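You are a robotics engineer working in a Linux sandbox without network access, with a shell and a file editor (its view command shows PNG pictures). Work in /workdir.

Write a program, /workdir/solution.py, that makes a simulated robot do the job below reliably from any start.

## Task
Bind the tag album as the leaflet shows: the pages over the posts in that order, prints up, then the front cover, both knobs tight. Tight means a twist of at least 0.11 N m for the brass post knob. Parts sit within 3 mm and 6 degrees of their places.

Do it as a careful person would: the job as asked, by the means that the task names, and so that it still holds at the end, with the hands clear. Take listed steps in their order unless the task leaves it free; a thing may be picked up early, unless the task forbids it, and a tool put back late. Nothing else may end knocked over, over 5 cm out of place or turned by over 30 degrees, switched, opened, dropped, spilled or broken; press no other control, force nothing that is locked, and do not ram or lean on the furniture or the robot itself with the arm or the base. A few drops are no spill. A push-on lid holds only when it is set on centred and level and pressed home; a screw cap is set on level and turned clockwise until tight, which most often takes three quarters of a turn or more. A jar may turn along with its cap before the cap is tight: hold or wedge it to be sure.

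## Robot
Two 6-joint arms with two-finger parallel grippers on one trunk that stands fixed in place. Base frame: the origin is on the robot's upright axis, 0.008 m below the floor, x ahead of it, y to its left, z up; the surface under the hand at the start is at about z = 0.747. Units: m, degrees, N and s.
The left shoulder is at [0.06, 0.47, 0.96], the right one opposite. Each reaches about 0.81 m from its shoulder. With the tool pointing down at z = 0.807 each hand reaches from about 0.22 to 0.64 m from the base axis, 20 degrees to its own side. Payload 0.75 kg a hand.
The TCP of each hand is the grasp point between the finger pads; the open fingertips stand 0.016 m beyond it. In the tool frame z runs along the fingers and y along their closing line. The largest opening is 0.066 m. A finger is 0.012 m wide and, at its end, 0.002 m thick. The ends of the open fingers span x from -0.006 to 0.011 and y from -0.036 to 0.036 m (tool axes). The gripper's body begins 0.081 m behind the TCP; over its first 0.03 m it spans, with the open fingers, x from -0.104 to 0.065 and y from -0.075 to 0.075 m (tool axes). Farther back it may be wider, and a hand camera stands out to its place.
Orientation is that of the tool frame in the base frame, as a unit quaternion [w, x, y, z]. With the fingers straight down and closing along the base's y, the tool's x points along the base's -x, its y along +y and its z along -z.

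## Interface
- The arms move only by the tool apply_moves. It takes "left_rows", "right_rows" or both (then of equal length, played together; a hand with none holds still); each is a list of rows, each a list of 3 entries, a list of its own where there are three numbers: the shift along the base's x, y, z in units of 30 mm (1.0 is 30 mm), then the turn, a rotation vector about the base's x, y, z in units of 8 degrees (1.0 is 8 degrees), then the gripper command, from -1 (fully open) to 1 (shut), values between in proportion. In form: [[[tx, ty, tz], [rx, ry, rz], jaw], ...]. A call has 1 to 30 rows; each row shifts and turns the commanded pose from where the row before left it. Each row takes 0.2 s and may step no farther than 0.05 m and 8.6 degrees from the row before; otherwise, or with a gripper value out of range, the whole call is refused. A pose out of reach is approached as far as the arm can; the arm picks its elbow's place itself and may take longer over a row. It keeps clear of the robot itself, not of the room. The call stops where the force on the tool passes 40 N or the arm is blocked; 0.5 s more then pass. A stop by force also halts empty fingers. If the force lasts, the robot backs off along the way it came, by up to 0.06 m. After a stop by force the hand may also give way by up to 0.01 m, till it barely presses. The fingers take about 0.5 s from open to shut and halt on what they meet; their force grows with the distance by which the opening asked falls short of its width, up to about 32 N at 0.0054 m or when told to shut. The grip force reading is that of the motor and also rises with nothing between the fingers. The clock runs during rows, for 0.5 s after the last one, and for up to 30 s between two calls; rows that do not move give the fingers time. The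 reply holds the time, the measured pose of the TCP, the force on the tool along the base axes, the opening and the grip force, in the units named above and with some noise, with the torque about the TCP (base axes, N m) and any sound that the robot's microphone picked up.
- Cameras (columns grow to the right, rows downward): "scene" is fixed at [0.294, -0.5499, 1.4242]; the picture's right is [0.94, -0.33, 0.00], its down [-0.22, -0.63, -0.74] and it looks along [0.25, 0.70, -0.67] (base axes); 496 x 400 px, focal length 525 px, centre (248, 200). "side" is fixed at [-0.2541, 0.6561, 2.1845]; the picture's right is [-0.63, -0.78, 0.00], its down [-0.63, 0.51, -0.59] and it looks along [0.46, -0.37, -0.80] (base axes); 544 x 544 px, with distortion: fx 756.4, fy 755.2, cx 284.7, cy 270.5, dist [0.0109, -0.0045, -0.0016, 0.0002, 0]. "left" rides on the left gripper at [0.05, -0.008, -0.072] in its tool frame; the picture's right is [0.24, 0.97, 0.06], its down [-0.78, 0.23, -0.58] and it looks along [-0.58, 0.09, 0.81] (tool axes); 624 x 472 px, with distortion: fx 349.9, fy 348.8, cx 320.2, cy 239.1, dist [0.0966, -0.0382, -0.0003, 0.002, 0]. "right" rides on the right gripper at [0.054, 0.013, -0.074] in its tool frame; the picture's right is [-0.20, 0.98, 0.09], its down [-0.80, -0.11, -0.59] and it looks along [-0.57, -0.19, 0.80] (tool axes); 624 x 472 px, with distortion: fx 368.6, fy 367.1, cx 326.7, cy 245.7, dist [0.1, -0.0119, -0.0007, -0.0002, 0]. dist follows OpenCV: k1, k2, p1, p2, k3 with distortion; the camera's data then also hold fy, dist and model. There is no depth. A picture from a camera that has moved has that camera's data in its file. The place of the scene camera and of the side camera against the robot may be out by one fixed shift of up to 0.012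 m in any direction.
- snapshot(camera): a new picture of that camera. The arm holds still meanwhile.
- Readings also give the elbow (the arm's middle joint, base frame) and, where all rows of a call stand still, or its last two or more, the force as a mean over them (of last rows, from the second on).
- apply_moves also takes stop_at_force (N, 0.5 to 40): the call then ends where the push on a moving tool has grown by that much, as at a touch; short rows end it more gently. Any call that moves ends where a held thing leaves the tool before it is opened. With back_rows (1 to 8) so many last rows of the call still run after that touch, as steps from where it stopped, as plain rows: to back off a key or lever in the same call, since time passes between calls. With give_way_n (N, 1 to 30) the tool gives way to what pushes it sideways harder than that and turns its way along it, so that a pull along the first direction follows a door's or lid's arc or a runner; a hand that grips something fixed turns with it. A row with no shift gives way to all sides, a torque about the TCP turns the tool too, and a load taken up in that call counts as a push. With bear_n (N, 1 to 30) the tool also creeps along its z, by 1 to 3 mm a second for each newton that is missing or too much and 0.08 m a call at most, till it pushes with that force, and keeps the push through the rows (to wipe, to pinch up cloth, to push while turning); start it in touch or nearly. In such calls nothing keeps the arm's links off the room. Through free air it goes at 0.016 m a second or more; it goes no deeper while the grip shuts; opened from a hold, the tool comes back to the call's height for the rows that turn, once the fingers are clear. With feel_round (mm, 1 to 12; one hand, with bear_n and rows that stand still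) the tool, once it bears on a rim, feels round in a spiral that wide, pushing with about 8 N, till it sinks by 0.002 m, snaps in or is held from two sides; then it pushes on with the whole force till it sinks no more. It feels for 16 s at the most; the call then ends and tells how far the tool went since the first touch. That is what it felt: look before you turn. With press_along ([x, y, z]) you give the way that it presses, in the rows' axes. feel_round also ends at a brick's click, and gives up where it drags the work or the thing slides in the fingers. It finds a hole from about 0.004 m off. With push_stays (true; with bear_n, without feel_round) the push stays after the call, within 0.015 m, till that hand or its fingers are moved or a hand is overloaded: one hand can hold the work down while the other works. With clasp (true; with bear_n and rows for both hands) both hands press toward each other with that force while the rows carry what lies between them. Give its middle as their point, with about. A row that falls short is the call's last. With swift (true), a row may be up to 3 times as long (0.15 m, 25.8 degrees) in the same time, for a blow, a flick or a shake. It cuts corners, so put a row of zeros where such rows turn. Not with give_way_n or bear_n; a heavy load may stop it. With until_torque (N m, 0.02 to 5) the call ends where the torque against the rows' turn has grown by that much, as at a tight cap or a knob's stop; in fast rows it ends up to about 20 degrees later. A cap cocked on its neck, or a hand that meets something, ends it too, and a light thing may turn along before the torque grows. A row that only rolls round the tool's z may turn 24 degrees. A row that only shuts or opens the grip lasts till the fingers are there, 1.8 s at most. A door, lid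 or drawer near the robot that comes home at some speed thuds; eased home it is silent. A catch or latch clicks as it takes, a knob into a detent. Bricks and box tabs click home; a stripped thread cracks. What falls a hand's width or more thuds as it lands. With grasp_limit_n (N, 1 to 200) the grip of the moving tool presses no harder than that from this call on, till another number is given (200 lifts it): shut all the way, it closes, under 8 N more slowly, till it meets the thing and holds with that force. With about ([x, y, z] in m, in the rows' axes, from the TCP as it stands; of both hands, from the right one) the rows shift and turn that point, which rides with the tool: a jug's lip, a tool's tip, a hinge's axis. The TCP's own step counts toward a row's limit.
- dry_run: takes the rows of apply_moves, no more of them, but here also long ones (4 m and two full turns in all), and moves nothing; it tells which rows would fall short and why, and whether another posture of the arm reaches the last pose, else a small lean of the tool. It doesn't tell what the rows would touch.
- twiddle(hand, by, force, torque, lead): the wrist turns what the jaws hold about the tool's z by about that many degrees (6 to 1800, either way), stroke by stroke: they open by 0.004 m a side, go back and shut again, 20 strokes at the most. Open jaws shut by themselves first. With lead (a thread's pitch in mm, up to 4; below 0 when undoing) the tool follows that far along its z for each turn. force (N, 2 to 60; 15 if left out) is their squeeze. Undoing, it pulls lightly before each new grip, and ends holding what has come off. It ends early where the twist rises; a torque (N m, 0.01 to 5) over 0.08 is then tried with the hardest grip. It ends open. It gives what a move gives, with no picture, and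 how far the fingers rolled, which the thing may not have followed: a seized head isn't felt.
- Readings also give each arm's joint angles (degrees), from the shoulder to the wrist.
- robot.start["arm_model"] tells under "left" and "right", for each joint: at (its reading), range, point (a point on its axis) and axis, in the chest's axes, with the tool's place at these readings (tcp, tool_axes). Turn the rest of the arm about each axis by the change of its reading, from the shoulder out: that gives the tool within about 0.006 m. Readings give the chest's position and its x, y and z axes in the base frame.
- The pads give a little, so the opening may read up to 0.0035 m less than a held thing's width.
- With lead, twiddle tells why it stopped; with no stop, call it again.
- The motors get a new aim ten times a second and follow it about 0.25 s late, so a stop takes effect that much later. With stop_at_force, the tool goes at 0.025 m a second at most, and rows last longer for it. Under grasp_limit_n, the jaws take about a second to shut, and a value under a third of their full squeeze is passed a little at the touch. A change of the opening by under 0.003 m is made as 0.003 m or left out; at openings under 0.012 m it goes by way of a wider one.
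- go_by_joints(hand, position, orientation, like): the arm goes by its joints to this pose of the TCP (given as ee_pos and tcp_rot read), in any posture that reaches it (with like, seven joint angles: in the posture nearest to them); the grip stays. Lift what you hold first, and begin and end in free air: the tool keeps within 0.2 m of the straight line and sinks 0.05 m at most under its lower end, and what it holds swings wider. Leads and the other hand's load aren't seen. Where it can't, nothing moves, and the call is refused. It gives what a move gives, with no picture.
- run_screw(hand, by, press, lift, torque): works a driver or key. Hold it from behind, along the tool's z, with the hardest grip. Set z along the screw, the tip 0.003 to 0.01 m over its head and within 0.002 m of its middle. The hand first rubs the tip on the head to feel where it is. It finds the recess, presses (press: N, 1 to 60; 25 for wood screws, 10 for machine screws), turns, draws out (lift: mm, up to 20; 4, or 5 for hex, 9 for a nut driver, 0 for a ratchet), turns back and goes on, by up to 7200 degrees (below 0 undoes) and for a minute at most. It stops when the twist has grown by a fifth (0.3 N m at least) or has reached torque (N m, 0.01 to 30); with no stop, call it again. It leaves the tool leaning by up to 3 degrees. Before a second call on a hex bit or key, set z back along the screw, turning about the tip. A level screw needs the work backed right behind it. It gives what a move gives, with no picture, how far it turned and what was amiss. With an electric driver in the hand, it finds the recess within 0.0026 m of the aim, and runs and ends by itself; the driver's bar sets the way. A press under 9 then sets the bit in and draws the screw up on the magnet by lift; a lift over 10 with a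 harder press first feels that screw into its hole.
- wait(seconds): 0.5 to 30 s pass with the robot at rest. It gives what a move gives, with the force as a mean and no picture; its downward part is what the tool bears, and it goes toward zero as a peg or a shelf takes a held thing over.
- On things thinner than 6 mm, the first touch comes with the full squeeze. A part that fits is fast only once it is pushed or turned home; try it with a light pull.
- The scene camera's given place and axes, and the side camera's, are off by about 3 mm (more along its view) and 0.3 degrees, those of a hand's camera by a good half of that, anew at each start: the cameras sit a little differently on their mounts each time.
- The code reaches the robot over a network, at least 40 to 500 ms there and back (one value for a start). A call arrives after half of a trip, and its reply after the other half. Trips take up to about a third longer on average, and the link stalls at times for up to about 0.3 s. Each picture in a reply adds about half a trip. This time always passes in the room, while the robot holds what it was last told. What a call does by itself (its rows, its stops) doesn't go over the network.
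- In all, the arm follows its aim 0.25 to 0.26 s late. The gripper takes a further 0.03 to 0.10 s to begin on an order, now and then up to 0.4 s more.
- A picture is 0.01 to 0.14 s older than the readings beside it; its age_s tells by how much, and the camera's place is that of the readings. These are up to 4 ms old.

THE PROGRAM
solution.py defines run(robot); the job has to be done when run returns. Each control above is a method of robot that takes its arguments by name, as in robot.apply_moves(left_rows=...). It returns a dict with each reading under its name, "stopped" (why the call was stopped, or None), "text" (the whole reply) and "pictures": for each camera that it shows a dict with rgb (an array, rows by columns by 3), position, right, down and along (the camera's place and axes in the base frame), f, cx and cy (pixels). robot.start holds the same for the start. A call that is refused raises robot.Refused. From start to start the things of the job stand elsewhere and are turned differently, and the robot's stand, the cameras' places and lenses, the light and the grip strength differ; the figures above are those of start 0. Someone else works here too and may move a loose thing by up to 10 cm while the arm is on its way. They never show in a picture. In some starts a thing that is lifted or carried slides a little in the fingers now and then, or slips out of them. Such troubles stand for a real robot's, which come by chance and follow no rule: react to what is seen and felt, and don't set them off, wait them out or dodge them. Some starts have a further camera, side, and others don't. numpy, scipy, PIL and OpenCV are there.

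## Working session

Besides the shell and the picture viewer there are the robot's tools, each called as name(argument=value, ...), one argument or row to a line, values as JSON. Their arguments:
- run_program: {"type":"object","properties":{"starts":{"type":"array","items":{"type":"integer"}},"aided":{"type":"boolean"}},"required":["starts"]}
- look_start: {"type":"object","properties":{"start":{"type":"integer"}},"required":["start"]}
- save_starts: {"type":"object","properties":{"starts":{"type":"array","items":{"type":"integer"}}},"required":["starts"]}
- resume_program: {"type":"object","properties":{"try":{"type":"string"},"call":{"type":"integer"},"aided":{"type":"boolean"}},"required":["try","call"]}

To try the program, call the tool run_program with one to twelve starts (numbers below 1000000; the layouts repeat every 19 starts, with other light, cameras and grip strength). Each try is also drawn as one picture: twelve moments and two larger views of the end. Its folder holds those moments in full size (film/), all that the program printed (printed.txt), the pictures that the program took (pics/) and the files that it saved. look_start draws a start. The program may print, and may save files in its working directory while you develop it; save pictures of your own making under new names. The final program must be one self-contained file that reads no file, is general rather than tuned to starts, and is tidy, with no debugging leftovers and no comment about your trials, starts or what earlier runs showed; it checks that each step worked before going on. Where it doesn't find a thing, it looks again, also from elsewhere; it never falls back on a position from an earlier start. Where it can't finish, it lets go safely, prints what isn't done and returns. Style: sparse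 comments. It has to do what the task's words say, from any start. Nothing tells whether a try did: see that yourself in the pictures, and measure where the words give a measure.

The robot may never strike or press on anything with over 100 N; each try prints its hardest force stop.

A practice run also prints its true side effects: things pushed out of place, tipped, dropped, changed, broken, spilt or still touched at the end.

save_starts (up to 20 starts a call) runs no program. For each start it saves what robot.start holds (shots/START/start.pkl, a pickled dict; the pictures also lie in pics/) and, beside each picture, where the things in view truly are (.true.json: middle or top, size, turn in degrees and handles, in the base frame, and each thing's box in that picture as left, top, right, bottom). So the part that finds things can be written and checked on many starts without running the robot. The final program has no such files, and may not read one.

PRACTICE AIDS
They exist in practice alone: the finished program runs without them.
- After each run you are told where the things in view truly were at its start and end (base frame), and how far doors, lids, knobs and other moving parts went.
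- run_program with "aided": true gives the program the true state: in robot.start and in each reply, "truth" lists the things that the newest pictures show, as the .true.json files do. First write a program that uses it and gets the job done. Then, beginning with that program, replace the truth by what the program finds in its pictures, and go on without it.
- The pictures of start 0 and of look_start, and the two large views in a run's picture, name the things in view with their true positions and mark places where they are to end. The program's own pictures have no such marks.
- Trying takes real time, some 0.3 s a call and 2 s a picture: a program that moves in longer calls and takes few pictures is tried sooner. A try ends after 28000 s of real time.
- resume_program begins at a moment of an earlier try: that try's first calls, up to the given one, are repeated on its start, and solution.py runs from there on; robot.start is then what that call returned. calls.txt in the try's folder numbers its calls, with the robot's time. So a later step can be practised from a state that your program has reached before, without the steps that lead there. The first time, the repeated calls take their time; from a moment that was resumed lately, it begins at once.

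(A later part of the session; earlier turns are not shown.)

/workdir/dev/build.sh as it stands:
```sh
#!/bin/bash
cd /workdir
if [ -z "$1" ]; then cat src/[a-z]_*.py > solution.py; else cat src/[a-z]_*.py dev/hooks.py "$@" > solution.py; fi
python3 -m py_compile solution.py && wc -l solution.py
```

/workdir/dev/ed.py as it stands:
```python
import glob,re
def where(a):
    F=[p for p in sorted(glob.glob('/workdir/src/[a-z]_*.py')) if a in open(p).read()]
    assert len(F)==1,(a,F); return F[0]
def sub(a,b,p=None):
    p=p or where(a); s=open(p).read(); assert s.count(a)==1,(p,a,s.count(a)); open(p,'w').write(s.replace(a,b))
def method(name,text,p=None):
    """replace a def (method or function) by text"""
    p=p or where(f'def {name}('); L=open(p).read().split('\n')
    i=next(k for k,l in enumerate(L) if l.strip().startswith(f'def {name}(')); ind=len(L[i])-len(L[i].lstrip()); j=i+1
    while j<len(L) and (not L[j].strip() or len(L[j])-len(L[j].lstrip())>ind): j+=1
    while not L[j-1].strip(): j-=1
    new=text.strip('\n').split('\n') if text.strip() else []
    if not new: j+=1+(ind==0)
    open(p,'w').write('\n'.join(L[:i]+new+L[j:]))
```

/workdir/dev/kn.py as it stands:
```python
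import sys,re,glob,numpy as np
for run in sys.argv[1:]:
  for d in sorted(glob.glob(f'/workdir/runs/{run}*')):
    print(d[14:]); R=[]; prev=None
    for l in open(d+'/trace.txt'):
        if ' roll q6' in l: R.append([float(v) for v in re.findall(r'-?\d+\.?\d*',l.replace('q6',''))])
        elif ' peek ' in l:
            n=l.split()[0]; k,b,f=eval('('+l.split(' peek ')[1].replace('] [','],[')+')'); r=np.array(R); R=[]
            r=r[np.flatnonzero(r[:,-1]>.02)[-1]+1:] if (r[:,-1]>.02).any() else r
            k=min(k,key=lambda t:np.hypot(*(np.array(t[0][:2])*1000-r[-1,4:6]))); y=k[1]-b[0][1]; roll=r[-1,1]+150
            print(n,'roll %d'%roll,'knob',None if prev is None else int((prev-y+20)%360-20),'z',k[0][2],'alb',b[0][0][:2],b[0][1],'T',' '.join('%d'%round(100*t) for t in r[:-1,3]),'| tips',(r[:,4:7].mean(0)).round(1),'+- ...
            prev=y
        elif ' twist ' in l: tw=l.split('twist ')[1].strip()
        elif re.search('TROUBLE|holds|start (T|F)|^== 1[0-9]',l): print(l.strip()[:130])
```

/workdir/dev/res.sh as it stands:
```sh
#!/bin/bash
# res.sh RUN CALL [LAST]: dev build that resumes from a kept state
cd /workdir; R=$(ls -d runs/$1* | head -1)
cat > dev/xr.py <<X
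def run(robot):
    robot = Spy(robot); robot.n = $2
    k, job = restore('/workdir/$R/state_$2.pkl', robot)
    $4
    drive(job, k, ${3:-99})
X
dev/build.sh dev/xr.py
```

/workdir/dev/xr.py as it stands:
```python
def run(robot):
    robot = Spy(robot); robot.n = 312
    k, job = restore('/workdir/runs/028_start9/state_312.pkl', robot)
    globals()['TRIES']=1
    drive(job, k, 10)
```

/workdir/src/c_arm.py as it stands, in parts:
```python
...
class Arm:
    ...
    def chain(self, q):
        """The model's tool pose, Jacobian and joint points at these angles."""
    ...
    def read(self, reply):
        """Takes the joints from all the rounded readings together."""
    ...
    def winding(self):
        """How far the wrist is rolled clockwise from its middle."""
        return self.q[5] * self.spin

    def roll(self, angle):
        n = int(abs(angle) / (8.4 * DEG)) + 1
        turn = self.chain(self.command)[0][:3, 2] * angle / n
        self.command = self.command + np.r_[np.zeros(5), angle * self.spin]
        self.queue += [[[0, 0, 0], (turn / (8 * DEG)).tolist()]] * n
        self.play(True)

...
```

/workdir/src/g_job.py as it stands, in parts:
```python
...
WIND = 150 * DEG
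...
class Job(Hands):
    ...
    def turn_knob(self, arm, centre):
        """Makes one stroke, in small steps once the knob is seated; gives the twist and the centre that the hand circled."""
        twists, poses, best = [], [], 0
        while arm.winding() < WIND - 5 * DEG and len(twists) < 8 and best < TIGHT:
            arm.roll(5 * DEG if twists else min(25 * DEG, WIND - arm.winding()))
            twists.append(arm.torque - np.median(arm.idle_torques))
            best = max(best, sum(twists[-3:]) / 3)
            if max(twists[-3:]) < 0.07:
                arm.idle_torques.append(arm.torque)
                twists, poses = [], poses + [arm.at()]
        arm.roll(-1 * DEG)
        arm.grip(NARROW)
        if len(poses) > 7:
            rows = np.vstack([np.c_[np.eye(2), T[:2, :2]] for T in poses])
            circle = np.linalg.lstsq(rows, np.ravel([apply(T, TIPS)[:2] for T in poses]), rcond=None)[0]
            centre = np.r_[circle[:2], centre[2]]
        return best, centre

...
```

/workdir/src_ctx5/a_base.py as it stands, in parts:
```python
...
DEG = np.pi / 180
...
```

```bash
cd /workdir; python3 dev/kn.py 032; grep -E "aim calls|roll q6 -1(4[6-9]|5)" runs/032_start9/trace.txt | cut -c1-90 | tail -32
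```

```text
032_start9
== 10 screwing the first knob on call 312 clock 523.0
368 holds True
368 start True 15 depth 3.6
409 roll 300 knob None z 0.797 alb [0.289, 0.004] 2.0 T 5 5 4 2 3 5 3 3 -1 9 2 4 | tips [269.5  36.5 792.1] +- [0.1 0.2 0.3] w 15.7 0.018 idle 0.034 l cover 787.3
444 roll 300 knob 300 z 0.796 alb [0.288, 0.004] 2.0 T 2 2 2 6 2 1 -1 1 5 3 4 1 | tips [268.3  36.8 792.7] +- [1.  0.6 0.5] w 15.7 0.011 idle 0.027 l cover 787.3
472 roll 300 knob 300 z 0.796 alb [0.288, 0.004] 3.0 T -1 0 2 4 1 2 -3 1 2 0 3 1 | tips [268.5  36.6 792.1] +- [0.2 0.2 0.6] w 15.7 0.004 idle 0.024 l cover 787.3
497 roll 300 knob 298 z 0.795 alb [0.288, 0.004] 2.0 T 4 8 6 8 4 -4 3 -1 1 -1 1 1 | tips [268.7  36.4 791.9] +- [0.5 0.4 0.4] w 15.7 0.017 idle 0.024 l cover 787.3
521 roll 300 knob 295 z 0.794 alb [0.29, 0.004] 2.0 T 3 5 5 -1 6 5 1 5 -2 1 3 1 | tips [270.   36.  792.4] +- [0.6 0.5 0.6] w 15.7 0.014 idle 0.024 l cover 787.3
548 roll 301 knob 296 z 0.794 alb [0.29, 0.003] 2.0 T 0 2 3 6 5 2 -2 3 1 4 0 4 | tips [270.5  35.9 792.7] +- [0.5 0.8 0.5] w 15.7 0.012 idle 0.024 l cover 787.3
588 roll 230 knob 210 z 0.793 alb [0.291, 0.003] 2.0 T 3 5 5 7 3 1 2 10 7 14 14 15 20 16 | tips [270.9  35.5 792.7] +- [0.3 0.5 1.5] w 15.7 0.147 idle 0.025 l cover 787.3
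   316 aim calls 0 [0.44 0.37 0.12]
   340 aim calls 0 [0.09 0.03 0.26]
   349 aim calls 0 [-0.38 -0.21 -0.15]
   352 aim calls 2 [0.01 0.33 0.07]
   360 roll q6 -149 lag -0.78 T -0.09 [271.19  30.59 792.02] 3.2 0.0154
   378 aim calls 0 [-0.02  1.11 -0.05]
   387 aim calls 1 [ 0.61 -1.11  0.33]
   388 roll q6 -150 lag -0.52 T 0.03 [272.2   31.16 810.9 ] -0.3 0.0357
   391 aim calls 2 [ 0.41  0.18 -0.05]
   411 roll q6 -150 lag -0.72 T -0.02 [267.46  37.4  791.17] 1.0 0.036
   415 aim calls 3 [-0.4   0.47  0.41]
   421 aim calls 3 [-0.22  0.4  -0.14]
   426 aim calls 2 [ 0.41 -0.15 -0.17]
   446 roll q6 -150 lag -1.16 T -0.04 [267.62  38.66 790.43] 0.5 0.036
   448 aim calls 1 [ 0.58 -0.14 -0.  ]
   454 aim calls 3 [ 0.19 -0.16  0.59]
   474 roll q6 -149 lag -1.60 T 0.01 [267.73  36.99 789.19] 0.1 0.036
   479 aim calls 4 [0.07 0.28 0.32]
   499 roll q6 -150 lag -1.85 T -0.04 [268.04  36.63 788.87] 0.6 0.036
   503 aim calls 3 [-0.4  -0.44  0.28]
   523 roll q6 -150 lag -1.70 T -0.00 [268.81  36.45 788.62] 0.4 0.036
   524 aim calls 0 [ 0.44 -0.14 -0.41]
   530 aim calls 3 [0.16 0.2  0.44]
   550 roll q6 -150 lag -2.21 T 0.05 [270.67  35.63 789.52] 1.0 0.0357
   554 aim calls 3 [ 0.43 -0.03  0.6 ]
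   564 aim calls 7 [-0.38 -1.49  0.02]
   568 aim calls 1 [0.09 0.14 0.37]
```

```bash
cd /workdir && python3 - <<'E'
exec(open('/workdir/dev/ed.py').read())
sub("n = int(abs(angle) / (8.4 * DEG)) + 1","n = int(abs(angle) / (23 * DEG)) + 1")
sub("min(25 * DEG, WIND - arm.winding())","min(22 * DEG, WIND - arm.winding())")
sub("turn = self.chain(self.command)[0][:3, 2] * angle / n","turn = self.chain(self.command)[1][3:, 5] * self.spin * angle / n")
E
dev/res.sh 028_start9 312 99 "globals()['TRIES']=3"
```

```text
1849 solution.py
```

resume_program(
  try="028_start9",
  call=312,
  aided=true,
)

```text
start 9: the program ran to its end; ended at 1304 s after 592 calls; force stops 0; side effects: none; picture: runs/033_start9/film.png
truly, at the start (base frame, m): album back cover middle [0.509, 0.129, 0.77], turned -103.0 degrees; blue album page middle [0.44, 0.246, 0.764], turned -110.0 degrees; yellow album page middle [0.595, -0.088, 0.764], turned -77.0 degrees; red album page middle [0.588, 0.229, 0.764], turned 94.0 degrees; green album page middle [0.602, -0.19, 0.764], turned 115.0 degrees; pink album page middle [0.451, 0.336, 0.764], turned 84.0 degrees; purple album page middle [0.594, 0.335, 0.764], turned -96.0 degrees; orange album page middle [0.461, -0.091, 0.764], turned 91.0 degrees; album front cover middle [0.464, -0.2, 0.764], turned -106.0 degrees; brass post knob middle [0.607, -0.26, 0.761], turned -91.0 degrees; brass post knob middle [0.466, -0.275, 0.761], turned 106.0 degrees; cover board middle [0.533, -0.179, 0.754], turned -87.0 degrees; page board middle [0.514, 0.287, 0.754], turned -95.0 degrees
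truly, at the end (base frame, m): album back cover middle [0.295, 0.006, 0.77], turned -1.0 degrees; blue album page middle [0.294, 0.009, 0.753], turned -1.0 degrees; yellow album page middle [0.294, 0.01, 0.757], turned -1.0 degrees; red album page middle [0.295, 0.011, 0.762], turned -1.0 degrees; green album page middle [0.295, 0.009, 0.766], turned -1.0 degrees; pink album page middle [0.294, 0.01, 0.77], turned -1.0 degrees; purple album page middle [0.295, 0.009, 0.775], turned -1.0 degrees; orange album page middle [0.294, 0.01, 0.779], turned -1.0 degrees; album front cover middle [0.294, 0.006, 0.784], turned 0.0 degrees; brass post knob middle [0.276, -0.024, 0.793], turned -9.0 degrees; brass post knob middle [0.277, 0.037, 0.793], turned 88.0 degrees; page board middle [0.514, 0.287, 0.754], turned -95.0 degrees; cover board middle [0.533, -0.179, 0.754], turned -87.0 degrees; yellow t-shirt middle [0.377, -0.629, 0.773], its own corners (two of the hem, then the upper outer ends) [[0.441, -0.644, 0.747], [0.408, -0.558, 0.747], [0.376, -0.533, 0.747], [0.425, -0.709, 0.747]], the middle of its top edge [0.276, -0.613, 0.747], 20% lying open
marks [312, 558, 822, 902] clock 1303.5
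364 holds True
553 twist 0.166 idle 0.010 l cover 786.1
817 twist 0.157 idle 0.024 r cover 785.1
848 !! stopped in row 1 (left hand): the held thing left the tool; the commanded pose is now the  []
848 TROUBLE the left arm was stopped: stopped in row 1 (left hand): the held thing ['turn_knob', 'roll', 'play']
897 twist 0.168 idle 0.010 l cover 786.1
904 DONE
```

```bash
cd /workdir; python3 dev/kn.py 033; grep -E "aim calls" runs/033_start9/trace.txt | awk '{printf "%s ",$4}'; grep -E "roll q6 -1(4[6-9]|5)" runs/033_start9/trace.txt | awk '{printf "%s ",$6}'
```

```text
033_start9
== 10 screwing the first knob on call 312 clock 523.0
364 holds True
364 start True 7 depth 3.7
418 roll 300 knob None z 0.797 alb [0.29, 0.003] 0.0 T -1 0 -4 2 1 3 -2 1 1 0 -3 -1 0 0 | tips [272.5  36.  792.1] +- [0.2 0.2 0.3] w 15.7 0.009 idle 0.002 l cover 786.1
446 roll 299 knob 299 z 0.796 alb [0.29, 0.003] 0.0 T 5 2 -3 -5 -1 -2 -2 2 4 0 0 2 -1 5 | tips [271.9  36.3 791.7] +- [0.8 0.6 0.4] w 15.7 0.017 idle 0.002 l cover 786.1
465 roll 300 knob 298 z 0.796 alb [0.289, 0.004] -1.0 T 3 1 3 -1 0 -1 1 -1 -1 0 1 1 2 3 | tips [271.5  36.7 790.5] +- [0.5 0.4 0.2] w 15.7 0.010 idle 0.002 l cover 786.1
488 roll 300 knob 300 z 0.795 alb [0.289, 0.004] 0.0 T -2 3 2 2 3 1 4 0 3 -1 1 4 0 6 | tips [270.9  36.9 790.4] +- [0.3 0.2 0.2] w 15.7 0.017 idle 0.006 l cover 786.1
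510 roll 300 knob 300 z 0.794 alb [0.289, 0.004] 0.0 T 2 -3 2 0 -1 3 6 3 3 4 3 0 -1 1 | tips [271.   36.8 790.8] +- [0.1 0.2 0.3] w 15.7 0.018 idle 0.010 l cover 786.1
534 roll 300 knob 297 z 0.794 alb [0.289, 0.004] 0.0 T 1 0 -2 -2 -1 0 -1 2 8 2 2 5 3 -2 0 2 | tips [271.7  36.9 791.7] +- [0.4 0.4 0.4] w 15.7 0.033 idle 0.006 l cover 786.1
554 roll 210 knob 198 z 0.793 alb [0.29, 0.004] 0.0 T 7 5 2 3 -2 -1 1 10 6 9 15 14 17 15 21 | tips [271.8  37.  791.1] +- [0.1 0.3 0.2] w 15.7 0.166 idle 0.010 l cover 786.1
== 11 screwing the second knob on call 558 clock 840.4
612 start True 4 depth 3.3
654 roll 300 knob 308 z 0.797 alb [0.289, 0.004] 0.0 T 5 4 1 4 3 1 0 1 0 6 3 8 5 2 | tips [271.  -28.  790.5] +- [0.6 0.5 0.2] w 15.7 0.016 idle 0.030 r cover 785.1
679 roll 300 knob 298 z 0.796 alb [0.289, 0.004] 0.0 T 0 3 2 4 5 0 4 6 4 1 0 2 1 0 | tips [271.2 -27.9 789.1] +- [0.1 0.2 0.2] w 15.7 0.010 idle 0.027 r cover 785.1
704 roll 300 knob 297 z 0.796 alb [0.29, 0.004] 0.0 T 4 1 9 1 -2 3 -1 2 2 0 2 1 3 5 | tips [271.2 -27.9 790.3] +- [0.4 0.6 0.4] w 15.7 0.020 idle 0.022 r cover 785.1
729 roll 301 knob 299 z 0.795 alb [0.29, 0.004] 0.0 T 1 6 0 1 0 2 0 0 3 0 4 0 1 5 | tips [271.6 -28.1 789.1] +- [0.6 0.5 0.2] w 15.7 0.013 idle 0.020 r cover 785.1
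752 roll 300 knob 297 z 0.794 alb [0.29, 0.004] 0.0 T 1 1 3 3 1 5 4 1 -2 -1 2 -1 3 3 | tips [271.4 -28.1 791.1] +- [0.1 0.1 0.2] w 15.7 0.010 idle 0.020 r cover 785.1
782 roll 300 knob 295 z 0.794 alb [0.29, 0.004] -1.0 T 5 7 5 4 2 2 4 4 6 2 4 0 2 4 | tips [271.6 -28.2 790.6] +- [0.5 0.5 0.3] w 15.7 0.018 idle 0.022 r cover 785.1
818 roll 212 knob 209 z 0.793 alb [0.29, 0.004] 0.0 T 3 3 1 7 3 3 -1 1 10 17 16 21 | tips [271.7 -28.  789.3] +- [0.7 0.5 0.1] w 15.7 0.157 idle 0.024 r cover 785.1
== 12 checking the first knob call 822 clock 1185.4
848 TROUBLE the left arm was stopped: stopped in row 1 (left hand): the held thing ['turn_knob', 'roll', 'play']
898 roll 106 knob 262 z 0.793 alb [0.295, 0.006] -1.0 T 11 11 11 14 7 6 8 8 17 21 16 | tips [276.3  39.7 792.5] +- [0.1 0.1 0.2] w 15.7 0.168 idle 0.010 l cover 786.1
== 13 clearing the hands call 902 clock 1298.1
0 2 1 3 0 0 3 1 4 0 0 0 1 0 0 2 1 0 3 1 1 0 0 0 3 0 0 1 2 3 1 7 2 0 0 0 0 0 2 0 3 -0.95 -0.68 -0.73 -0.46 -0.60 -0.71 -0.34 -0.85 -0.94 -0.70 -0.50 -0.52 -0.57 -0.98 -0.35 -0.93 
```

```bash
cd /workdir && ls && wc -l src/*.py && ls dev && cat dev/build.sh dev/res.sh dev/full.py dev/hooks.py
```

```text
__pycache__
dev
old
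pics
runs
shots
solution.py
src
src_ctx2
src_ctx5
start0
v
   93 src/a_base.py
  400 src/b_vision.py
  302 src/c_arm.py
  107 src/d_scene.py
  302 src/e_bench.py
  206 src/f_hands.py
  337 src/g_job.py
 1747 total
build.sh
cams004.pkl
ed.py
edges.pkl
fits004.pkl
full.py
hooks.py
kn.py
kz.py
lib.py
mont.py
multi.py
ov.py
ov2.py
pr1.pkl
pr2.pkl
res.sh
sheet.py
show.py
st.py
t1.py
t10.py
t11.py
t12.py
t13.py
t14.py
t15.py
t16.py
t17.py
t18.py
t19.py
t2.py
t20.py
t21.py
t22.py
t23.py
t24.py
t25.py
t26.py
t27.py
t28.py
t29.py
t3.py
t30.py
t31.py
t32.py
t33.py
t34.py
t4.py
t40.py
t41.py
t5.py
t6.py
t7.py
t8.py
t9.py
tr.py
x1.py
x2.py
x3.py
x4.py
x5.py
x6.py
x7.py
xr.py
#!/bin/bash
cd /workdir
if [ -z "$1" ]; then cat src/[a-z]_*.py > solution.py; else cat src/[a-z]_*.py dev/hooks.py "$@" > solution.py; fi
python3 -m py_compile solution.py && wc -l solution.py
#!/bin/bash
# res.sh RUN CALL [LAST]: dev build that resumes from a kept state
cd /workdir; R=$(ls -d runs/$1* | head -1)
cat > dev/xr.py <<X
def run(robot):
    robot = Spy(robot); robot.n = $2
    k, job = restore('/workdir/$R/state_$2.pkl', robot)
    $4
    drive(job, k, ${3:-99})
X
dev/build.sh dev/xr.py
def run(robot):
    drive(Job(Spy(robot)))


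# ================================================================ development hooks
import pickle, time, traceback
np.set_printoptions(precision=2, suppress=True, linewidth=200)
LOG = []; NOTES = []; TRACE = open('trace.txt', 'w')
U = slack(1, 1, 1, 1)
class Spy:
    def __init__(s, robot):
        s.robot, s.start, s.Refused, s.n, s.last, s.truth = robot, robot.start, robot.Refused, 0, robot.start, []
        globals()['SPY'] = s
    def __getattr__(s, name):
        def call(**kw):
            r = getattr(s.robot, name)(**kw); s.n += 1
            if 'clock' in r and 'left_ee_pos' in r: s.last = r
            s.reply = r
            if name == 'snapshot': s.truth = r.get('truth') or []
            if name != 'snapshot': LOG.append(dict(kind=name, n=s.n, r={a: b for a, b in r.items() if a != 'pictures'}))
            if r.get('stopped') or 'sound' in r.get('text', ''): note('!!', str(r.get('stopped'))[:90], [l[:60] for l in r['text'].split('\n') if 'sound' in l])
            return r
        return call
def note(*a):
    t = f'{SPY.n} ' + ' '.join(map(str, a)); NOTES.append(t); print(t, file=TRACE, flush=True)
def say(*a): print('  ', SPY.n, *a, file=TRACE, flush=True)
_look = Arm.look
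def look(self, tag=None):
    v = _look(self)
    tag = tag or '/'.join([f.name for f in traceback.extract_stack() if f.name != 'wrapped'][-3:-1])
    pic = dict(self.robot.reply['pictures'][self.side]); pic['rgb'] = cv2.imencode('.png', pic['rgb'])[1]
    LOG.append(dict(kind='pic', n=self.robot.n, side=self.side, cam=self.side, tag=f'{self.robot.n} {tag}', q=self.q.copy(), T=v.T.copy(), hand=self.at(), eye=self.eye(), hidden=np.packbits(v.hidden), pic=pic, truth=self.robot.reply.get('truth'), width=self.width, held=self.held if self.load else None, album=None if JOB is None or JOB.album.T is None else JOB.album.T.copy()))
    return v
Arm.look = look; JOB = None
Arm.__getstate__ = lambda s: {k: v for k, v in s.__dict__.items() if k != 'robot'}
View.__getstate__ = lambda s: {k: v for k, v in s.__dict__.items() if k not in ('img', 'brass', 'rgb')}
def save(): pickle.dump(LOG, open('log.pkl', 'wb'))
def true(name): return [t for t in SPY.truth if name in t['name']]
def tr(name): return [(t['centre'], t.get('yaw'), t.get('tilt')) for t in true(name)]
def key(part): return part.name.split()[1]
def after(cls, name, f):
    g = getattr(cls, name)
    def wrapped(self, *a, **k):
        n = SPY.n; r = g(self, *a, **k); f(self, r, SPY.n - n, *a, **k); return r
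    setattr(cls, name, wrapped)
def P6(T): return f'{T[:3, 3] / MM} yaw {yaw_of(T) / DEG:.1f} tilt {tilt_of(T) / DEG:.1f}'
after(Arm, 'aim', lambda s, r, n, *a, **k: say('aim calls', n, r / [MM, MM, DEG]))
after(Arm, 'swing', lambda s, r, n, point, z, *a, **k: say('swing miss %.1f' % ((r - z) / MM), 'z %.1f' % (r / MM), *a))
after(Arm, 'roll', lambda s, r, n, *a, **k: say('roll q6 %.0f lag %.2f T %.2f' % (s.winding() / DEG, (s.command - s.q)[5] * s.spin / DEG, s.torque), s.tips() / MM, SPY.last[s.side + '_wrist_force'][2], s.width))
after(Bench, 'spot', lambda s, r, n, part, view: say('spot', view.arm.side, part.name, r and P6(part.T), tr(key(part))))
after(Hands, 'in_hand', lambda s, r, n, arm, view: say('in_hand', r, arm.width, arm.held[:3, 3] / MM, 'up', arm.held[:2, 2] / DEG, P6(arm.load.T), tr(key(arm.load))))
after(Job, 'see_posts', lambda s, r, n, *a: say('posts calls', n, P6(s.album.T), BrassFit.last, tr('back')))
after(Job, 'turn_knob', lambda s, r, n, arm, *a: (note if r[0] > 0.08 else say)('twist %.3f idle %.3f' % (r[0], np.median(arm.idle_torques)), arm.side[0], 'cover %.1f' % ((s.album.T[2, 3] + s.height()) / MM)))
after(Job, 'holds', lambda s, r, *a: note('holds', r))
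after(Job, 'start_thread', lambda s, r, n, arm, point, z: say('start', r, n, 'depth %.1f' % ((z - apply(arm.at(), point)[2]) / MM)))
after(BrassFit, '__init__', lambda s, *a, **k: setattr(BrassFit, 'last', (s.hits, round(float(s.share), 2), round(float(s.swell), 1))))
_learn = Arm.learn
def learn(s, before, way):
    LOG.append(dict(kind='learn', n=SPY.n, side=s.side, q=s.q.copy(), before=before.copy(), way=way.copy(), command=s.command.copy(), lag=s.lag.copy())); _learn(s, before, way); LOG[-1]['after'] = s.command.copy()
Arm.learn = learn
def peek(s, r, n, arm, *a):
    if SPY.start.get('truth'):
        arm.look('peek'); say('peek', tr('knob'), tr('back'), tr('front'))
after(Job, 'turn_knob', peek)
_init = Trouble.__init__
def init(s, *a):
    _init(s, *a)
    if 'a pose is out' not in a[0] or not any(f.name == 'can' for f in traceback.extract_stack()): note('TROUBLE', a[0][:70], [f.name for f in traceback.extract_stack() if f.name != 'wrapped'][-4:-1])
Trouble.__init__ = init
class _P(pickle.Pickler):
    def persistent_id(s, o):
        for k in ('PAGE', 'FRONT', 'BACK', 'KNOB', 'Arm', 'Scene', 'Part', 'Job', 'Shape', 'Fit', 'View'):
            if o is globals().get(k, _P): return k
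        if isinstance(o, Spy): return 'robot'
def keep(job, k):
    _P(open(f'state_{SPY.n}.pkl', 'wb')).dump((k, job))
def restore(path, robot):
    u = pickle.Unpickler(open(path, 'rb')); u.persistent_load = lambda k: robot if k == 'robot' else globals()[k]
    got = u.load(); k, job = got if isinstance(got, tuple) else (None, got)
    for arm in job.arms:
        arm.robot = robot
        if len(arm.lag) == 15:
            arm.lag = np.r_[arm.lag, FRICTION]; P = np.diag(np.r_[np.zeros(15), 0.2 * FRICTION] ** 2); P[:15, :15] = arm.lag_cov; arm.lag_cov = P; arm.bracing = False
        arm.spin = -arm.sign; arm.__dict__.setdefault('idle_torques', [0.03])
    return k, job
def drive(job, first=0, last=99):
    globals()['JOB'] = job; marks = []
    try:
        for k, (name, *step) in enumerate(job.steps()):
            if first <= k <= last:
                keep(job, k); print(f'== {k} {name} call {SPY.n} clock {SPY.last["clock"]}', file=TRACE); marks.append(SPY.n)
                job.attempt(*step)
                if k == 0: note('cal', [np.round(a.offset / DEG, 1).tolist() for a in job.arms], 'misfit', np.percentile(job.scene.misfits, [50, 100]), len(job.scene.misfits), 's %.3f' % job.scale)
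                if k == 1: note(''.join(key(p)[:2] for p in job.pages))
        note('DONE')
    except Trouble as e:
        note('GAVE UP', e)
    finally:
        save(); TRACE.flush(); print('marks', marks, 'clock', SPY.last['clock']); print('\n'.join(NOTES[:2] + NOTES[2:][-12:]))
```

```bash
cd /workdir && cat src/a_base.py src/c_arm.py
```

```text
"""Binds the tag album: pages in the leaflet's order, the front cover, then both knobs."""
import itertools
from types import SimpleNamespace

import cv2
import numpy as np
from scipy.ndimage import gaussian_filter1d
from scipy.optimize import least_squares, linear_sum_assignment
from scipy.spatial.transform import Rotation

MM = 1e-3
DEG = np.pi / 180
X, Y, Z = np.eye(3)
DOWN = np.diag([-1.0, 1.0, -1.0])


class Trouble(Exception):
    """A step did not work out."""


# ---------------------------------------------------------------- geometry

def rot(v):
    return cv2.Rodrigues(np.asarray(v, float))[0]


def rotvec(R):
    return Rotation.from_matrix(R).as_rotvec()


def pose(R=np.eye(3), p=(0, 0, 0)):
    T = np.eye(4)
    T[:3, :3], T[:3, 3] = R, p
    return T


def shift(x=0.0, y=0.0, z=0.0):
    return pose(p=(x, y, z))


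def raised(T, dz):
    return shift(z=dz) @ T


def inv(T):
    return pose(T[:3, :3].T, -T[:3, :3].T @ T[:3, 3])


def apply(T, P):
    return np.asarray(P) @ T[:3, :3].T + T[:3, 3]


def twist(d):
    return pose(rot(d[3:]), d[:3])


def untwist(T):
    return np.r_[T[:3, 3], rotvec(T[:3, :3])]


def step_to(A, B):
    """The shift and the turn, in base axes, that lead from one pose to another."""
    return np.r_[B[:3, 3] - A[:3, 3], rotvec(B[:3, :3] @ A[:3, :3].T)]


def norm(v):
    return np.linalg.norm(v, axis=-1)


def unit(v):
    return v / (norm(v)[..., None] + 1e-12)


def wrap(a):
    return (a + np.pi) % (2 * np.pi) - np.pi


def yaw_of(T):
    return np.arctan2(T[1, 0] - T[0, 1], T[0, 0] + T[1, 1])


def tilt_of(T):
    return np.arccos(np.clip(T[2, 2], -1, 1))


def flat(p, yaw):
    return pose(rot(Z * yaw), p)


def ring(n):
    a = np.arange(n) * 2 * np.pi / n
    return np.c_[np.cos(a), np.sin(a), np.zeros(n)]



# ---------------------------------------------------------------- the arms

JOINTS = [0, 1, 3, 4, 5, 6]
SHOULDER, WRIST = 1, [3, 4, 5]
FRICTION = np.array([0.18, 1.27, 0.4, 0.15, 0.22, 0.16]) * DEG
SCATTER = np.array([0.1, 0.2, 0.2, 0.1, 0.15, 0.1]) * DEG
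REACH, OPEN, TIP = 0.583, 66 * MM, 16 * MM
TIPS = Z * TIP
STIFFNESS = 150
STILL = [[0, 0, 0], [0, 0, 0]]
# Sections through a finger: z, half width, inner face and outer face.
FINGER = np.array([(16.3, 4.8, 0, 2), (-29, 17.5, 3, 17), (-36, 23, 4, 22), (-50, 28, 5, 32)]) * MM
# Outer corners of the hand, and the front and top of the robot's own base plate with a margin.
HAND = np.array([(x, side * y, z) for side in (-1, 1) for x, y, z in (
    (0, 36, 16), (-30, 75, -50), (30, 75, -50), (-30, 75, -105), (30, 75, -105),
    (66, 24, -61), (66, 24, -86), (-105, 22, -95), (-115, 22, -117))]) * MM
PLATE_X, PLATE_Z = 0.178, 0.865


class Halted(Trouble):
    """A move was cut short."""


def hand_pose(p, yaw=0.0, lean=0.0):
    """Fingers down, turned by yaw and leaning so that they point away from the camera."""
    return pose(rot(Z * yaw) @ rot(-Y * lean) @ DOWN, p)


def heading(T):
    return np.arctan2(-T[0, 1], T[1, 1])


class Arm:
    """One arm. Joint values are readings; poses are true ones, after the calibration."""

    def __init__(self, robot, side):
        start, model = robot.start, robot.start['arm_model'][side]
        self.robot, self.side, self.other = robot, side, None
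        chest = np.round(start['chest position'], 3)
        self.q0 = np.array(model['at'])[JOINTS] * DEG
        self.range = np.array(model['range'])[JOINTS] * DEG
        self.points = np.array(model['point'])[JOINTS] + chest
        self.axes = unit(np.array(model['axis'])[JOINTS])
        self.T0 = pose(Rotation.from_matrix(np.transpose(model['tool_axes'])).as_matrix(), model['tcp'] + chest)
        self.shoulder, self.wrist = self.points[1], apply(inv(self.T0), self.points[4])
        self.sign, self.spin = np.sign([self.shoulder[1], self.axes[5] @ self.T0[:3, 2]])
        self.offset, self.mount_error = np.zeros(6), np.zeros(6)
        self.read(start)
        self.lens = View(robot.snapshot(camera=side)['pictures'][side])
        self.mount = inv(self.at()) @ self.lens.T
        self.mask_margin = 14
        self.command, self.opening, self.queue = self.q.copy(), OPEN, []
        self.load, self.held, self.bracing = None, None, False
        self.levels, self.idle_torques = [], [0.03]
        # Lag filter: errors of the commanded pose (6), sag gains (3), a local joint bias (6) and friction (6).
        self.lag = np.r_[np.zeros(6), np.array([-3.2, -1.0, 0.5]) * DEG, np.zeros(6), FRICTION]
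        self.lag_cov = np.diag(np.r_[np.zeros(6), np.array([0.7, 1.2, 1.0]) * DEG, SCATTER, 0.2 * FRICTION] ** 2)
        self.lose_command()

    def chain(self, q):
        """The model's tool pose, Jacobian and joint points at these angles."""
        T, A, P = np.eye(4), np.zeros((6, 3)), np.zeros((6, 3))
        for j, (axis, point) in enumerate(zip(self.axes, self.points)):
            A[j], P[j] = T[:3, :3] @ axis, apply(T, point)
            R = rot(axis * (q[j] - self.q0[j]))
            T = T @ pose(R, point - R @ point)
        T = T @ self.T0
        return T, np.vstack([np.cross(A, T[:3, 3] - P).T, A.T]), P

    def at(self, q=None):
        return self.chain((self.q if q is None else q) + self.offset)[0]

    def tips(self):
        return apply(self.at(), TIPS)

    def eye(self):
        return self.mount @ twist(self.mount_error)

    def stretch(self, T):
        return norm(apply(T, self.wrist) - self.shoulder)

    def within_reach(self, T):
        out = apply(T, self.wrist) - self.shoulder
        beyond = norm(out[:2]) - np.sqrt(max(REACH ** 2 - out[2] ** 2, 0))
        return shift(*(-unit(out[:2]) * max(beyond, 0))) @ T

    def solve(self, T, q=None):
        """Joint readings for a true pose."""
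        fresh = q is None
        if fresh:
            out, out0 = apply(T, self.wrist) - self.shoulder, self.points[4] - self.shoulder
            swing = wrap(np.arctan2(out[1], out[0]) - np.arctan2(out0[1], out0[0]))
            q = np.r_[self.q0[0] + swing * self.axes[0, 2], np.array([35, 70, 0, 75, 0]) * DEG]
            F, J, _ = self.chain(q)
            q[5] = wrap(heading(T) - heading(F)) * np.sign(J[5, 5])
        for _ in range(40):
            F, J, _ = self.chain(q + self.offset)
            miss = step_to(F, T)
            if np.abs(miss).max() < 1e-5:
                return np.r_[q[:5], wrap(q[5])] if fresh else q
            step = np.linalg.solve(J.T @ J + 1e-7 * np.eye(6), J.T @ miss)
            q = q + step * min(1, 0.3 / np.abs(step).max())
            q[2] = max(q[2], 15 * DEG)
        raise Trouble(f'a pose is out of the {self.side} arm\'s reach')

    def can(self, T):
        x, _, z = apply(T, np.vstack([HAND, apply(self.held, self.load.shape.body * 1.08)]) if self.load else HAND).T
        if self.stretch(T) > REACH + 1e-4 or np.any((x < PLATE_X) & (z < PLATE_Z)):
            return False
        try:
            q = self.solve(T)
        except Trouble:
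            return False
        spare = np.array([5, 1, 5, 10, 6, 18]) * DEG
        return bool(np.all((q > self.range[:, 0] + spare) & (q < self.range[:, 1] - spare)) and q[4] > 15 * DEG)

    def read(self, reply):
        """Takes the joints from all the rounded readings together."""
        q = np.array(reply[f'{self.side}_joint angles'])[JOINTS] * DEG
        F, J, P = self.chain(q)
        R = Rotation.from_quat(np.roll(reply[f'{self.side}_tcp_rot'], -1)).as_matrix()
        elbow = np.zeros((3, 6))
        elbow[:, :2] = np.cross(J[3:, :2].T, P[2] - P[:2]).T
        rounding = np.repeat([1.5e-4, 8e-4, 3e-4, 7e-4, 7e-4], 3)
        miss = np.r_[reply[f'{self.side}_ee_pos'] - F[:3, 3], rotvec(R @ F[:3, :3].T),
                     reply[f'{self.side}_elbow'] - P[2], np.zeros(6)]
        rows = np.vstack([J, elbow, np.eye(6)]) / rounding[:, None]
        self.q = q + np.linalg.lstsq(rows, miss / rounding, rcond=None)[0]
        self.width = reply[f'{self.side}_grip_width']
        self.torque = -R[:, 2] @ reply[f'{self.side}_ft_torque']

    def lag_rows(self, q, way):
        """How the filter's states add to command minus reading."""
        F, J, P = self.chain(q)
        A = J[3:].T
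        arm, tool = np.sum(np.cross(P[4] - P, Z) * A, 1), A @ np.cross(F[:3, 2], Z) * 0.1
        sag = np.zeros((6, 3))
        sag[[1, 2, 4], [0, 1, 2]] = -arm[1], -arm[2] - 0.6 * tool[2], -tool[4]
        axes = np.eye(6)
        axes[3:, 3:] = F[:3, :3]
        return np.hstack([-np.linalg.solve(J, axes), sag, np.eye(6), np.diag(way)])

    def lose_command(self):
        self.command = self.q + self.lag_rows(self.q, np.zeros(6)) @ self.lag
        self.lag_cov[:6] = self.lag_cov[:, :6] = 0
        self.lag_cov[:6, :6] = np.diag(np.r_[np.array([4, 4, 10]) * MM, np.full(3, DEG)] ** 2)
        self.queue = []

    def learn(self, before, way):
        """Updates the lag filter after a move through free air."""
        kept = np.exp(-norm(self.q - before) / (25 * DEG) - 0.03)
        fade = np.r_[np.ones(9), np.full(6, kept), np.ones(6)]
        self.lag *= fade
        P = self.lag_cov * np.outer(fade, fade) + (1 - kept ** 2) * np.diag(np.r_[np.zeros(9), 1.3 * SCATTER, 0.05 * FRICTION] ** 2)
        H = self.lag_rows(self.q, way)
        miss = self.command - self.q - H @ self.lag
        noise = np.where(way == 0, 3 * FRICTION + 0.5 * DEG, SCATTER) ** 2
        gain = P @ H.T @ np.linalg.inv(H @ P @ H.T + np.diag(noise))
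        self.lag += gain @ miss
        self.lag_cov = P - gain @ H @ P
        self.command = self.command - H[:, :6] @ self.lag[:6]
        self.lag[:6] = 0

    def plan(self, path, speed=1.0, rest=1):
        """Queues rows along these joint values, each joint led by its friction."""
        last = self.q
        self.before, self.way = self.q, np.zeros(6)
        for q in path:
            self.way = np.where(np.abs(q - last) > 0.02 * DEG, np.sign(q - last), self.way)
            goal, last = q + self.lag_rows(q, self.way) @ self.lag, q
            for n in itertools.count(1):
                poses = [self.chain(c)[0] for c in np.linspace(self.command, goal, n + 1)]
                steps = np.array([step_to(a, b).reshape(2, 3) for a, b in zip(poses, poses[1:])])
                if np.all(norm(steps) < [0.045 * speed, 8.4 * DEG]):
                    break
            self.queue += [[(p / 0.03).tolist(), (r / (8 * DEG)).tolist()] for p, r in steps]
            self.command = goal
        self.queue += [STILL] * rest

    def play(self, touching=False, **options):
        """Plays the queued rows, together with any that the other arm has waiting."""
        arms = [arm for arm in (self, self.other) if arm.queue]
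        while any(arm.queue for arm in arms):
            n = min(30, max(len(arm.queue) for arm in arms))
            rows = {}
            for arm in arms:
                jaw = float(np.clip(1 - 2 * arm.opening / OPEN, -1, 1))
                rows[f'{arm.side}_rows'] = [row + [jaw] for row in (arm.queue + [STILL] * n)[:n]]
                arm.queue = arm.queue[n:]
            reply = self.robot.apply_moves(**rows, **options)
            self.read(reply)
            self.other.read(reply)
            if reply['stopped']:
                for arm in arms:
                    arm.lose_command()
                raise Halted(f'the {self.side} arm was stopped: {reply["stopped"]}')
        for arm in arms:
            if arm is not self or not touching:
                arm.learn(arm.before, arm.way)

    def follow(self, path, speed=1.0, touching=False, rest=2, **options):
        self.plan(path, speed, rest)
        self.play(touching, **options)

    def route(self, *goals):
        """Joint values along straight lines through these poses, turning the way the wrist allows."""
        path = [self.q]
        for goal in goals:
            here, J, _ = self.chain(path[-1] + self.offset)
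            rough = (self.solve(goal) - path[-1])[[0, 5]] @ np.sign(J[5, [0, 5]])
            turn = rough + wrap(heading(goal) - heading(here) - rough)
            tip = rotvec(rot(-Z * turn) @ goal[:3, :3] @ here[:3, :3].T)
            line = goal[:3, 3] - here[:3, 3]
            n = int(max(norm(line) / 0.038, np.hypot(turn, norm(tip)) / (8 * DEG))) + 1
            for a in np.arange(1, n) / n:
                T = pose(rot(Z * turn * a) @ rot(tip * a) @ here[:3, :3], here[:3, 3] + line * a)
                path.append(self.solve(self.within_reach(T), path[-1]))
            path.append(self.solve(goal, path[-1]))
        return path[1:]

    def go(self, *goals, speed=1.0, touching=False):
        if self.queue:
            self.play()
        self.follow(self.route(*goals), speed, touching)

    def grip(self, opening, force=None):
        self.opening = opening
        self.queue.append(STILL)
        self.play(True, **({} if force is None else {'grasp_limit_n': force}))

    def swung(self, q, point, z):
        """These joints, with the shoulder alone turned till a point of the tool is at height z."""
        q = q.copy()
        for _ in range(3):
            F, J, P = self.chain(q + self.offset)
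            p = apply(F, point)
            q[SHOULDER] += (z - p[2]) / np.cross(J[3:, SHOULDER], p - P[SHOULDER])[2]
        return q

    def above(self, T, point, height):
        return self.at(self.swung(self.solve(T), point, apply(T, point)[2] + height))

    def aim(self, T, point, within, turn=1 * DEG, tries=7):
        """Trims the wrist, so that a swing of the shoulder brings the point to where T has it."""
        goal = apply(T, point)
        for n in range(tries + 1):
            F, J, P = self.chain(self.swung(self.q, point, goal[2]) + self.offset)
            p = apply(F, point)
            miss = np.r_[(goal - p)[:2], wrap(heading(T) - heading(F))]
            if n == tries or norm(miss / [within, within, turn]) < 1 + 0.1 * n:
                return miss
            A = J[3:, WRIST].T
            trim = np.zeros(6)
            trim[WRIST] = np.linalg.solve(np.vstack([np.cross(A, p - P[WRIST]).T[:2], A[:, 2]]), miss)
            share = np.abs(trim[WRIST]) / [within / 0.2, within / 0.2, turn]
            trim[WRIST] *= (share > 0.5) | (share == share.max())
            # Small steps stick, so each joint takes a run-up.
            run_up = self.q + trim - np.sign(trim) * np.maximum(np.abs(trim), 1.3 * DEG)
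            self.follow([run_up, run_up, self.q + trim])

    def swing(self, point, z, touching=False, stir=0.0):
        """Swings the shoulder till the point is at height z, stirs it round there and tells how far it got."""
        goal = self.swung(self.q, point, z)
        path = list(np.linspace(self.q, goal, int(abs(goal - self.q)[SHOULDER] / (0.6 * DEG)) + 2)[1:])
        if stir:
            path += [goal + np.r_[0, 0, 0, d] * stir / 0.2 for d in ring(8)] + [goal]
        self.follow(path, touching=touching)
        return apply(self.at(), point)[2]

    def press(self, force, q=None):
        """Leans on what the hand rests on with about this force, from these joints if they are given."""
        q = self.q if q is None else np.r_[q[:5], self.q[5]]
        depth = force * norm((self.tips() - self.shoulder)[:2]) ** 2 / STIFFNESS
        self.follow([self.swung(q, TIPS, self.tips()[2] - depth)], touching=True, rest=0)

    def winding(self):
        """How far the wrist is rolled clockwise from its middle."""
        return self.q[5] * self.spin

    def roll(self, angle):
        n = int(abs(angle) / (23 * DEG)) + 1
        turn = self.chain(self.command)[1][3:, 5] * self.spin * angle / n
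        self.command = self.command + np.r_[np.zeros(5), angle * self.spin]
        self.queue += [[[0, 0, 0], (turn / (8 * DEG)).tolist()]] * n
        self.play(True)

    def blot_fingers(self, view, width):
        back = inv(self.eye())
        for side in (-1, 1):
            cuts = [[(x, side * (width / 2 + y), z) for x in (-half, half) for y in faces] for z, half, *faces in FINGER]
            for a, b in zip(cuts, cuts[1:]):
                view.blot(view.hidden, apply(back, a + b), self.mask_margin)

    def look(self):
        view = View(self.robot.snapshot(camera=self.side)['pictures'][self.side])
        F, J, _ = self.chain(self.q)
        self.q = self.q + np.linalg.solve(J, step_to(F, view.T @ inv(self.mount)))
        view.T, view.arm = self.at() @ self.eye(), self
        self.blot_fingers(view, self.width)
        return view
```

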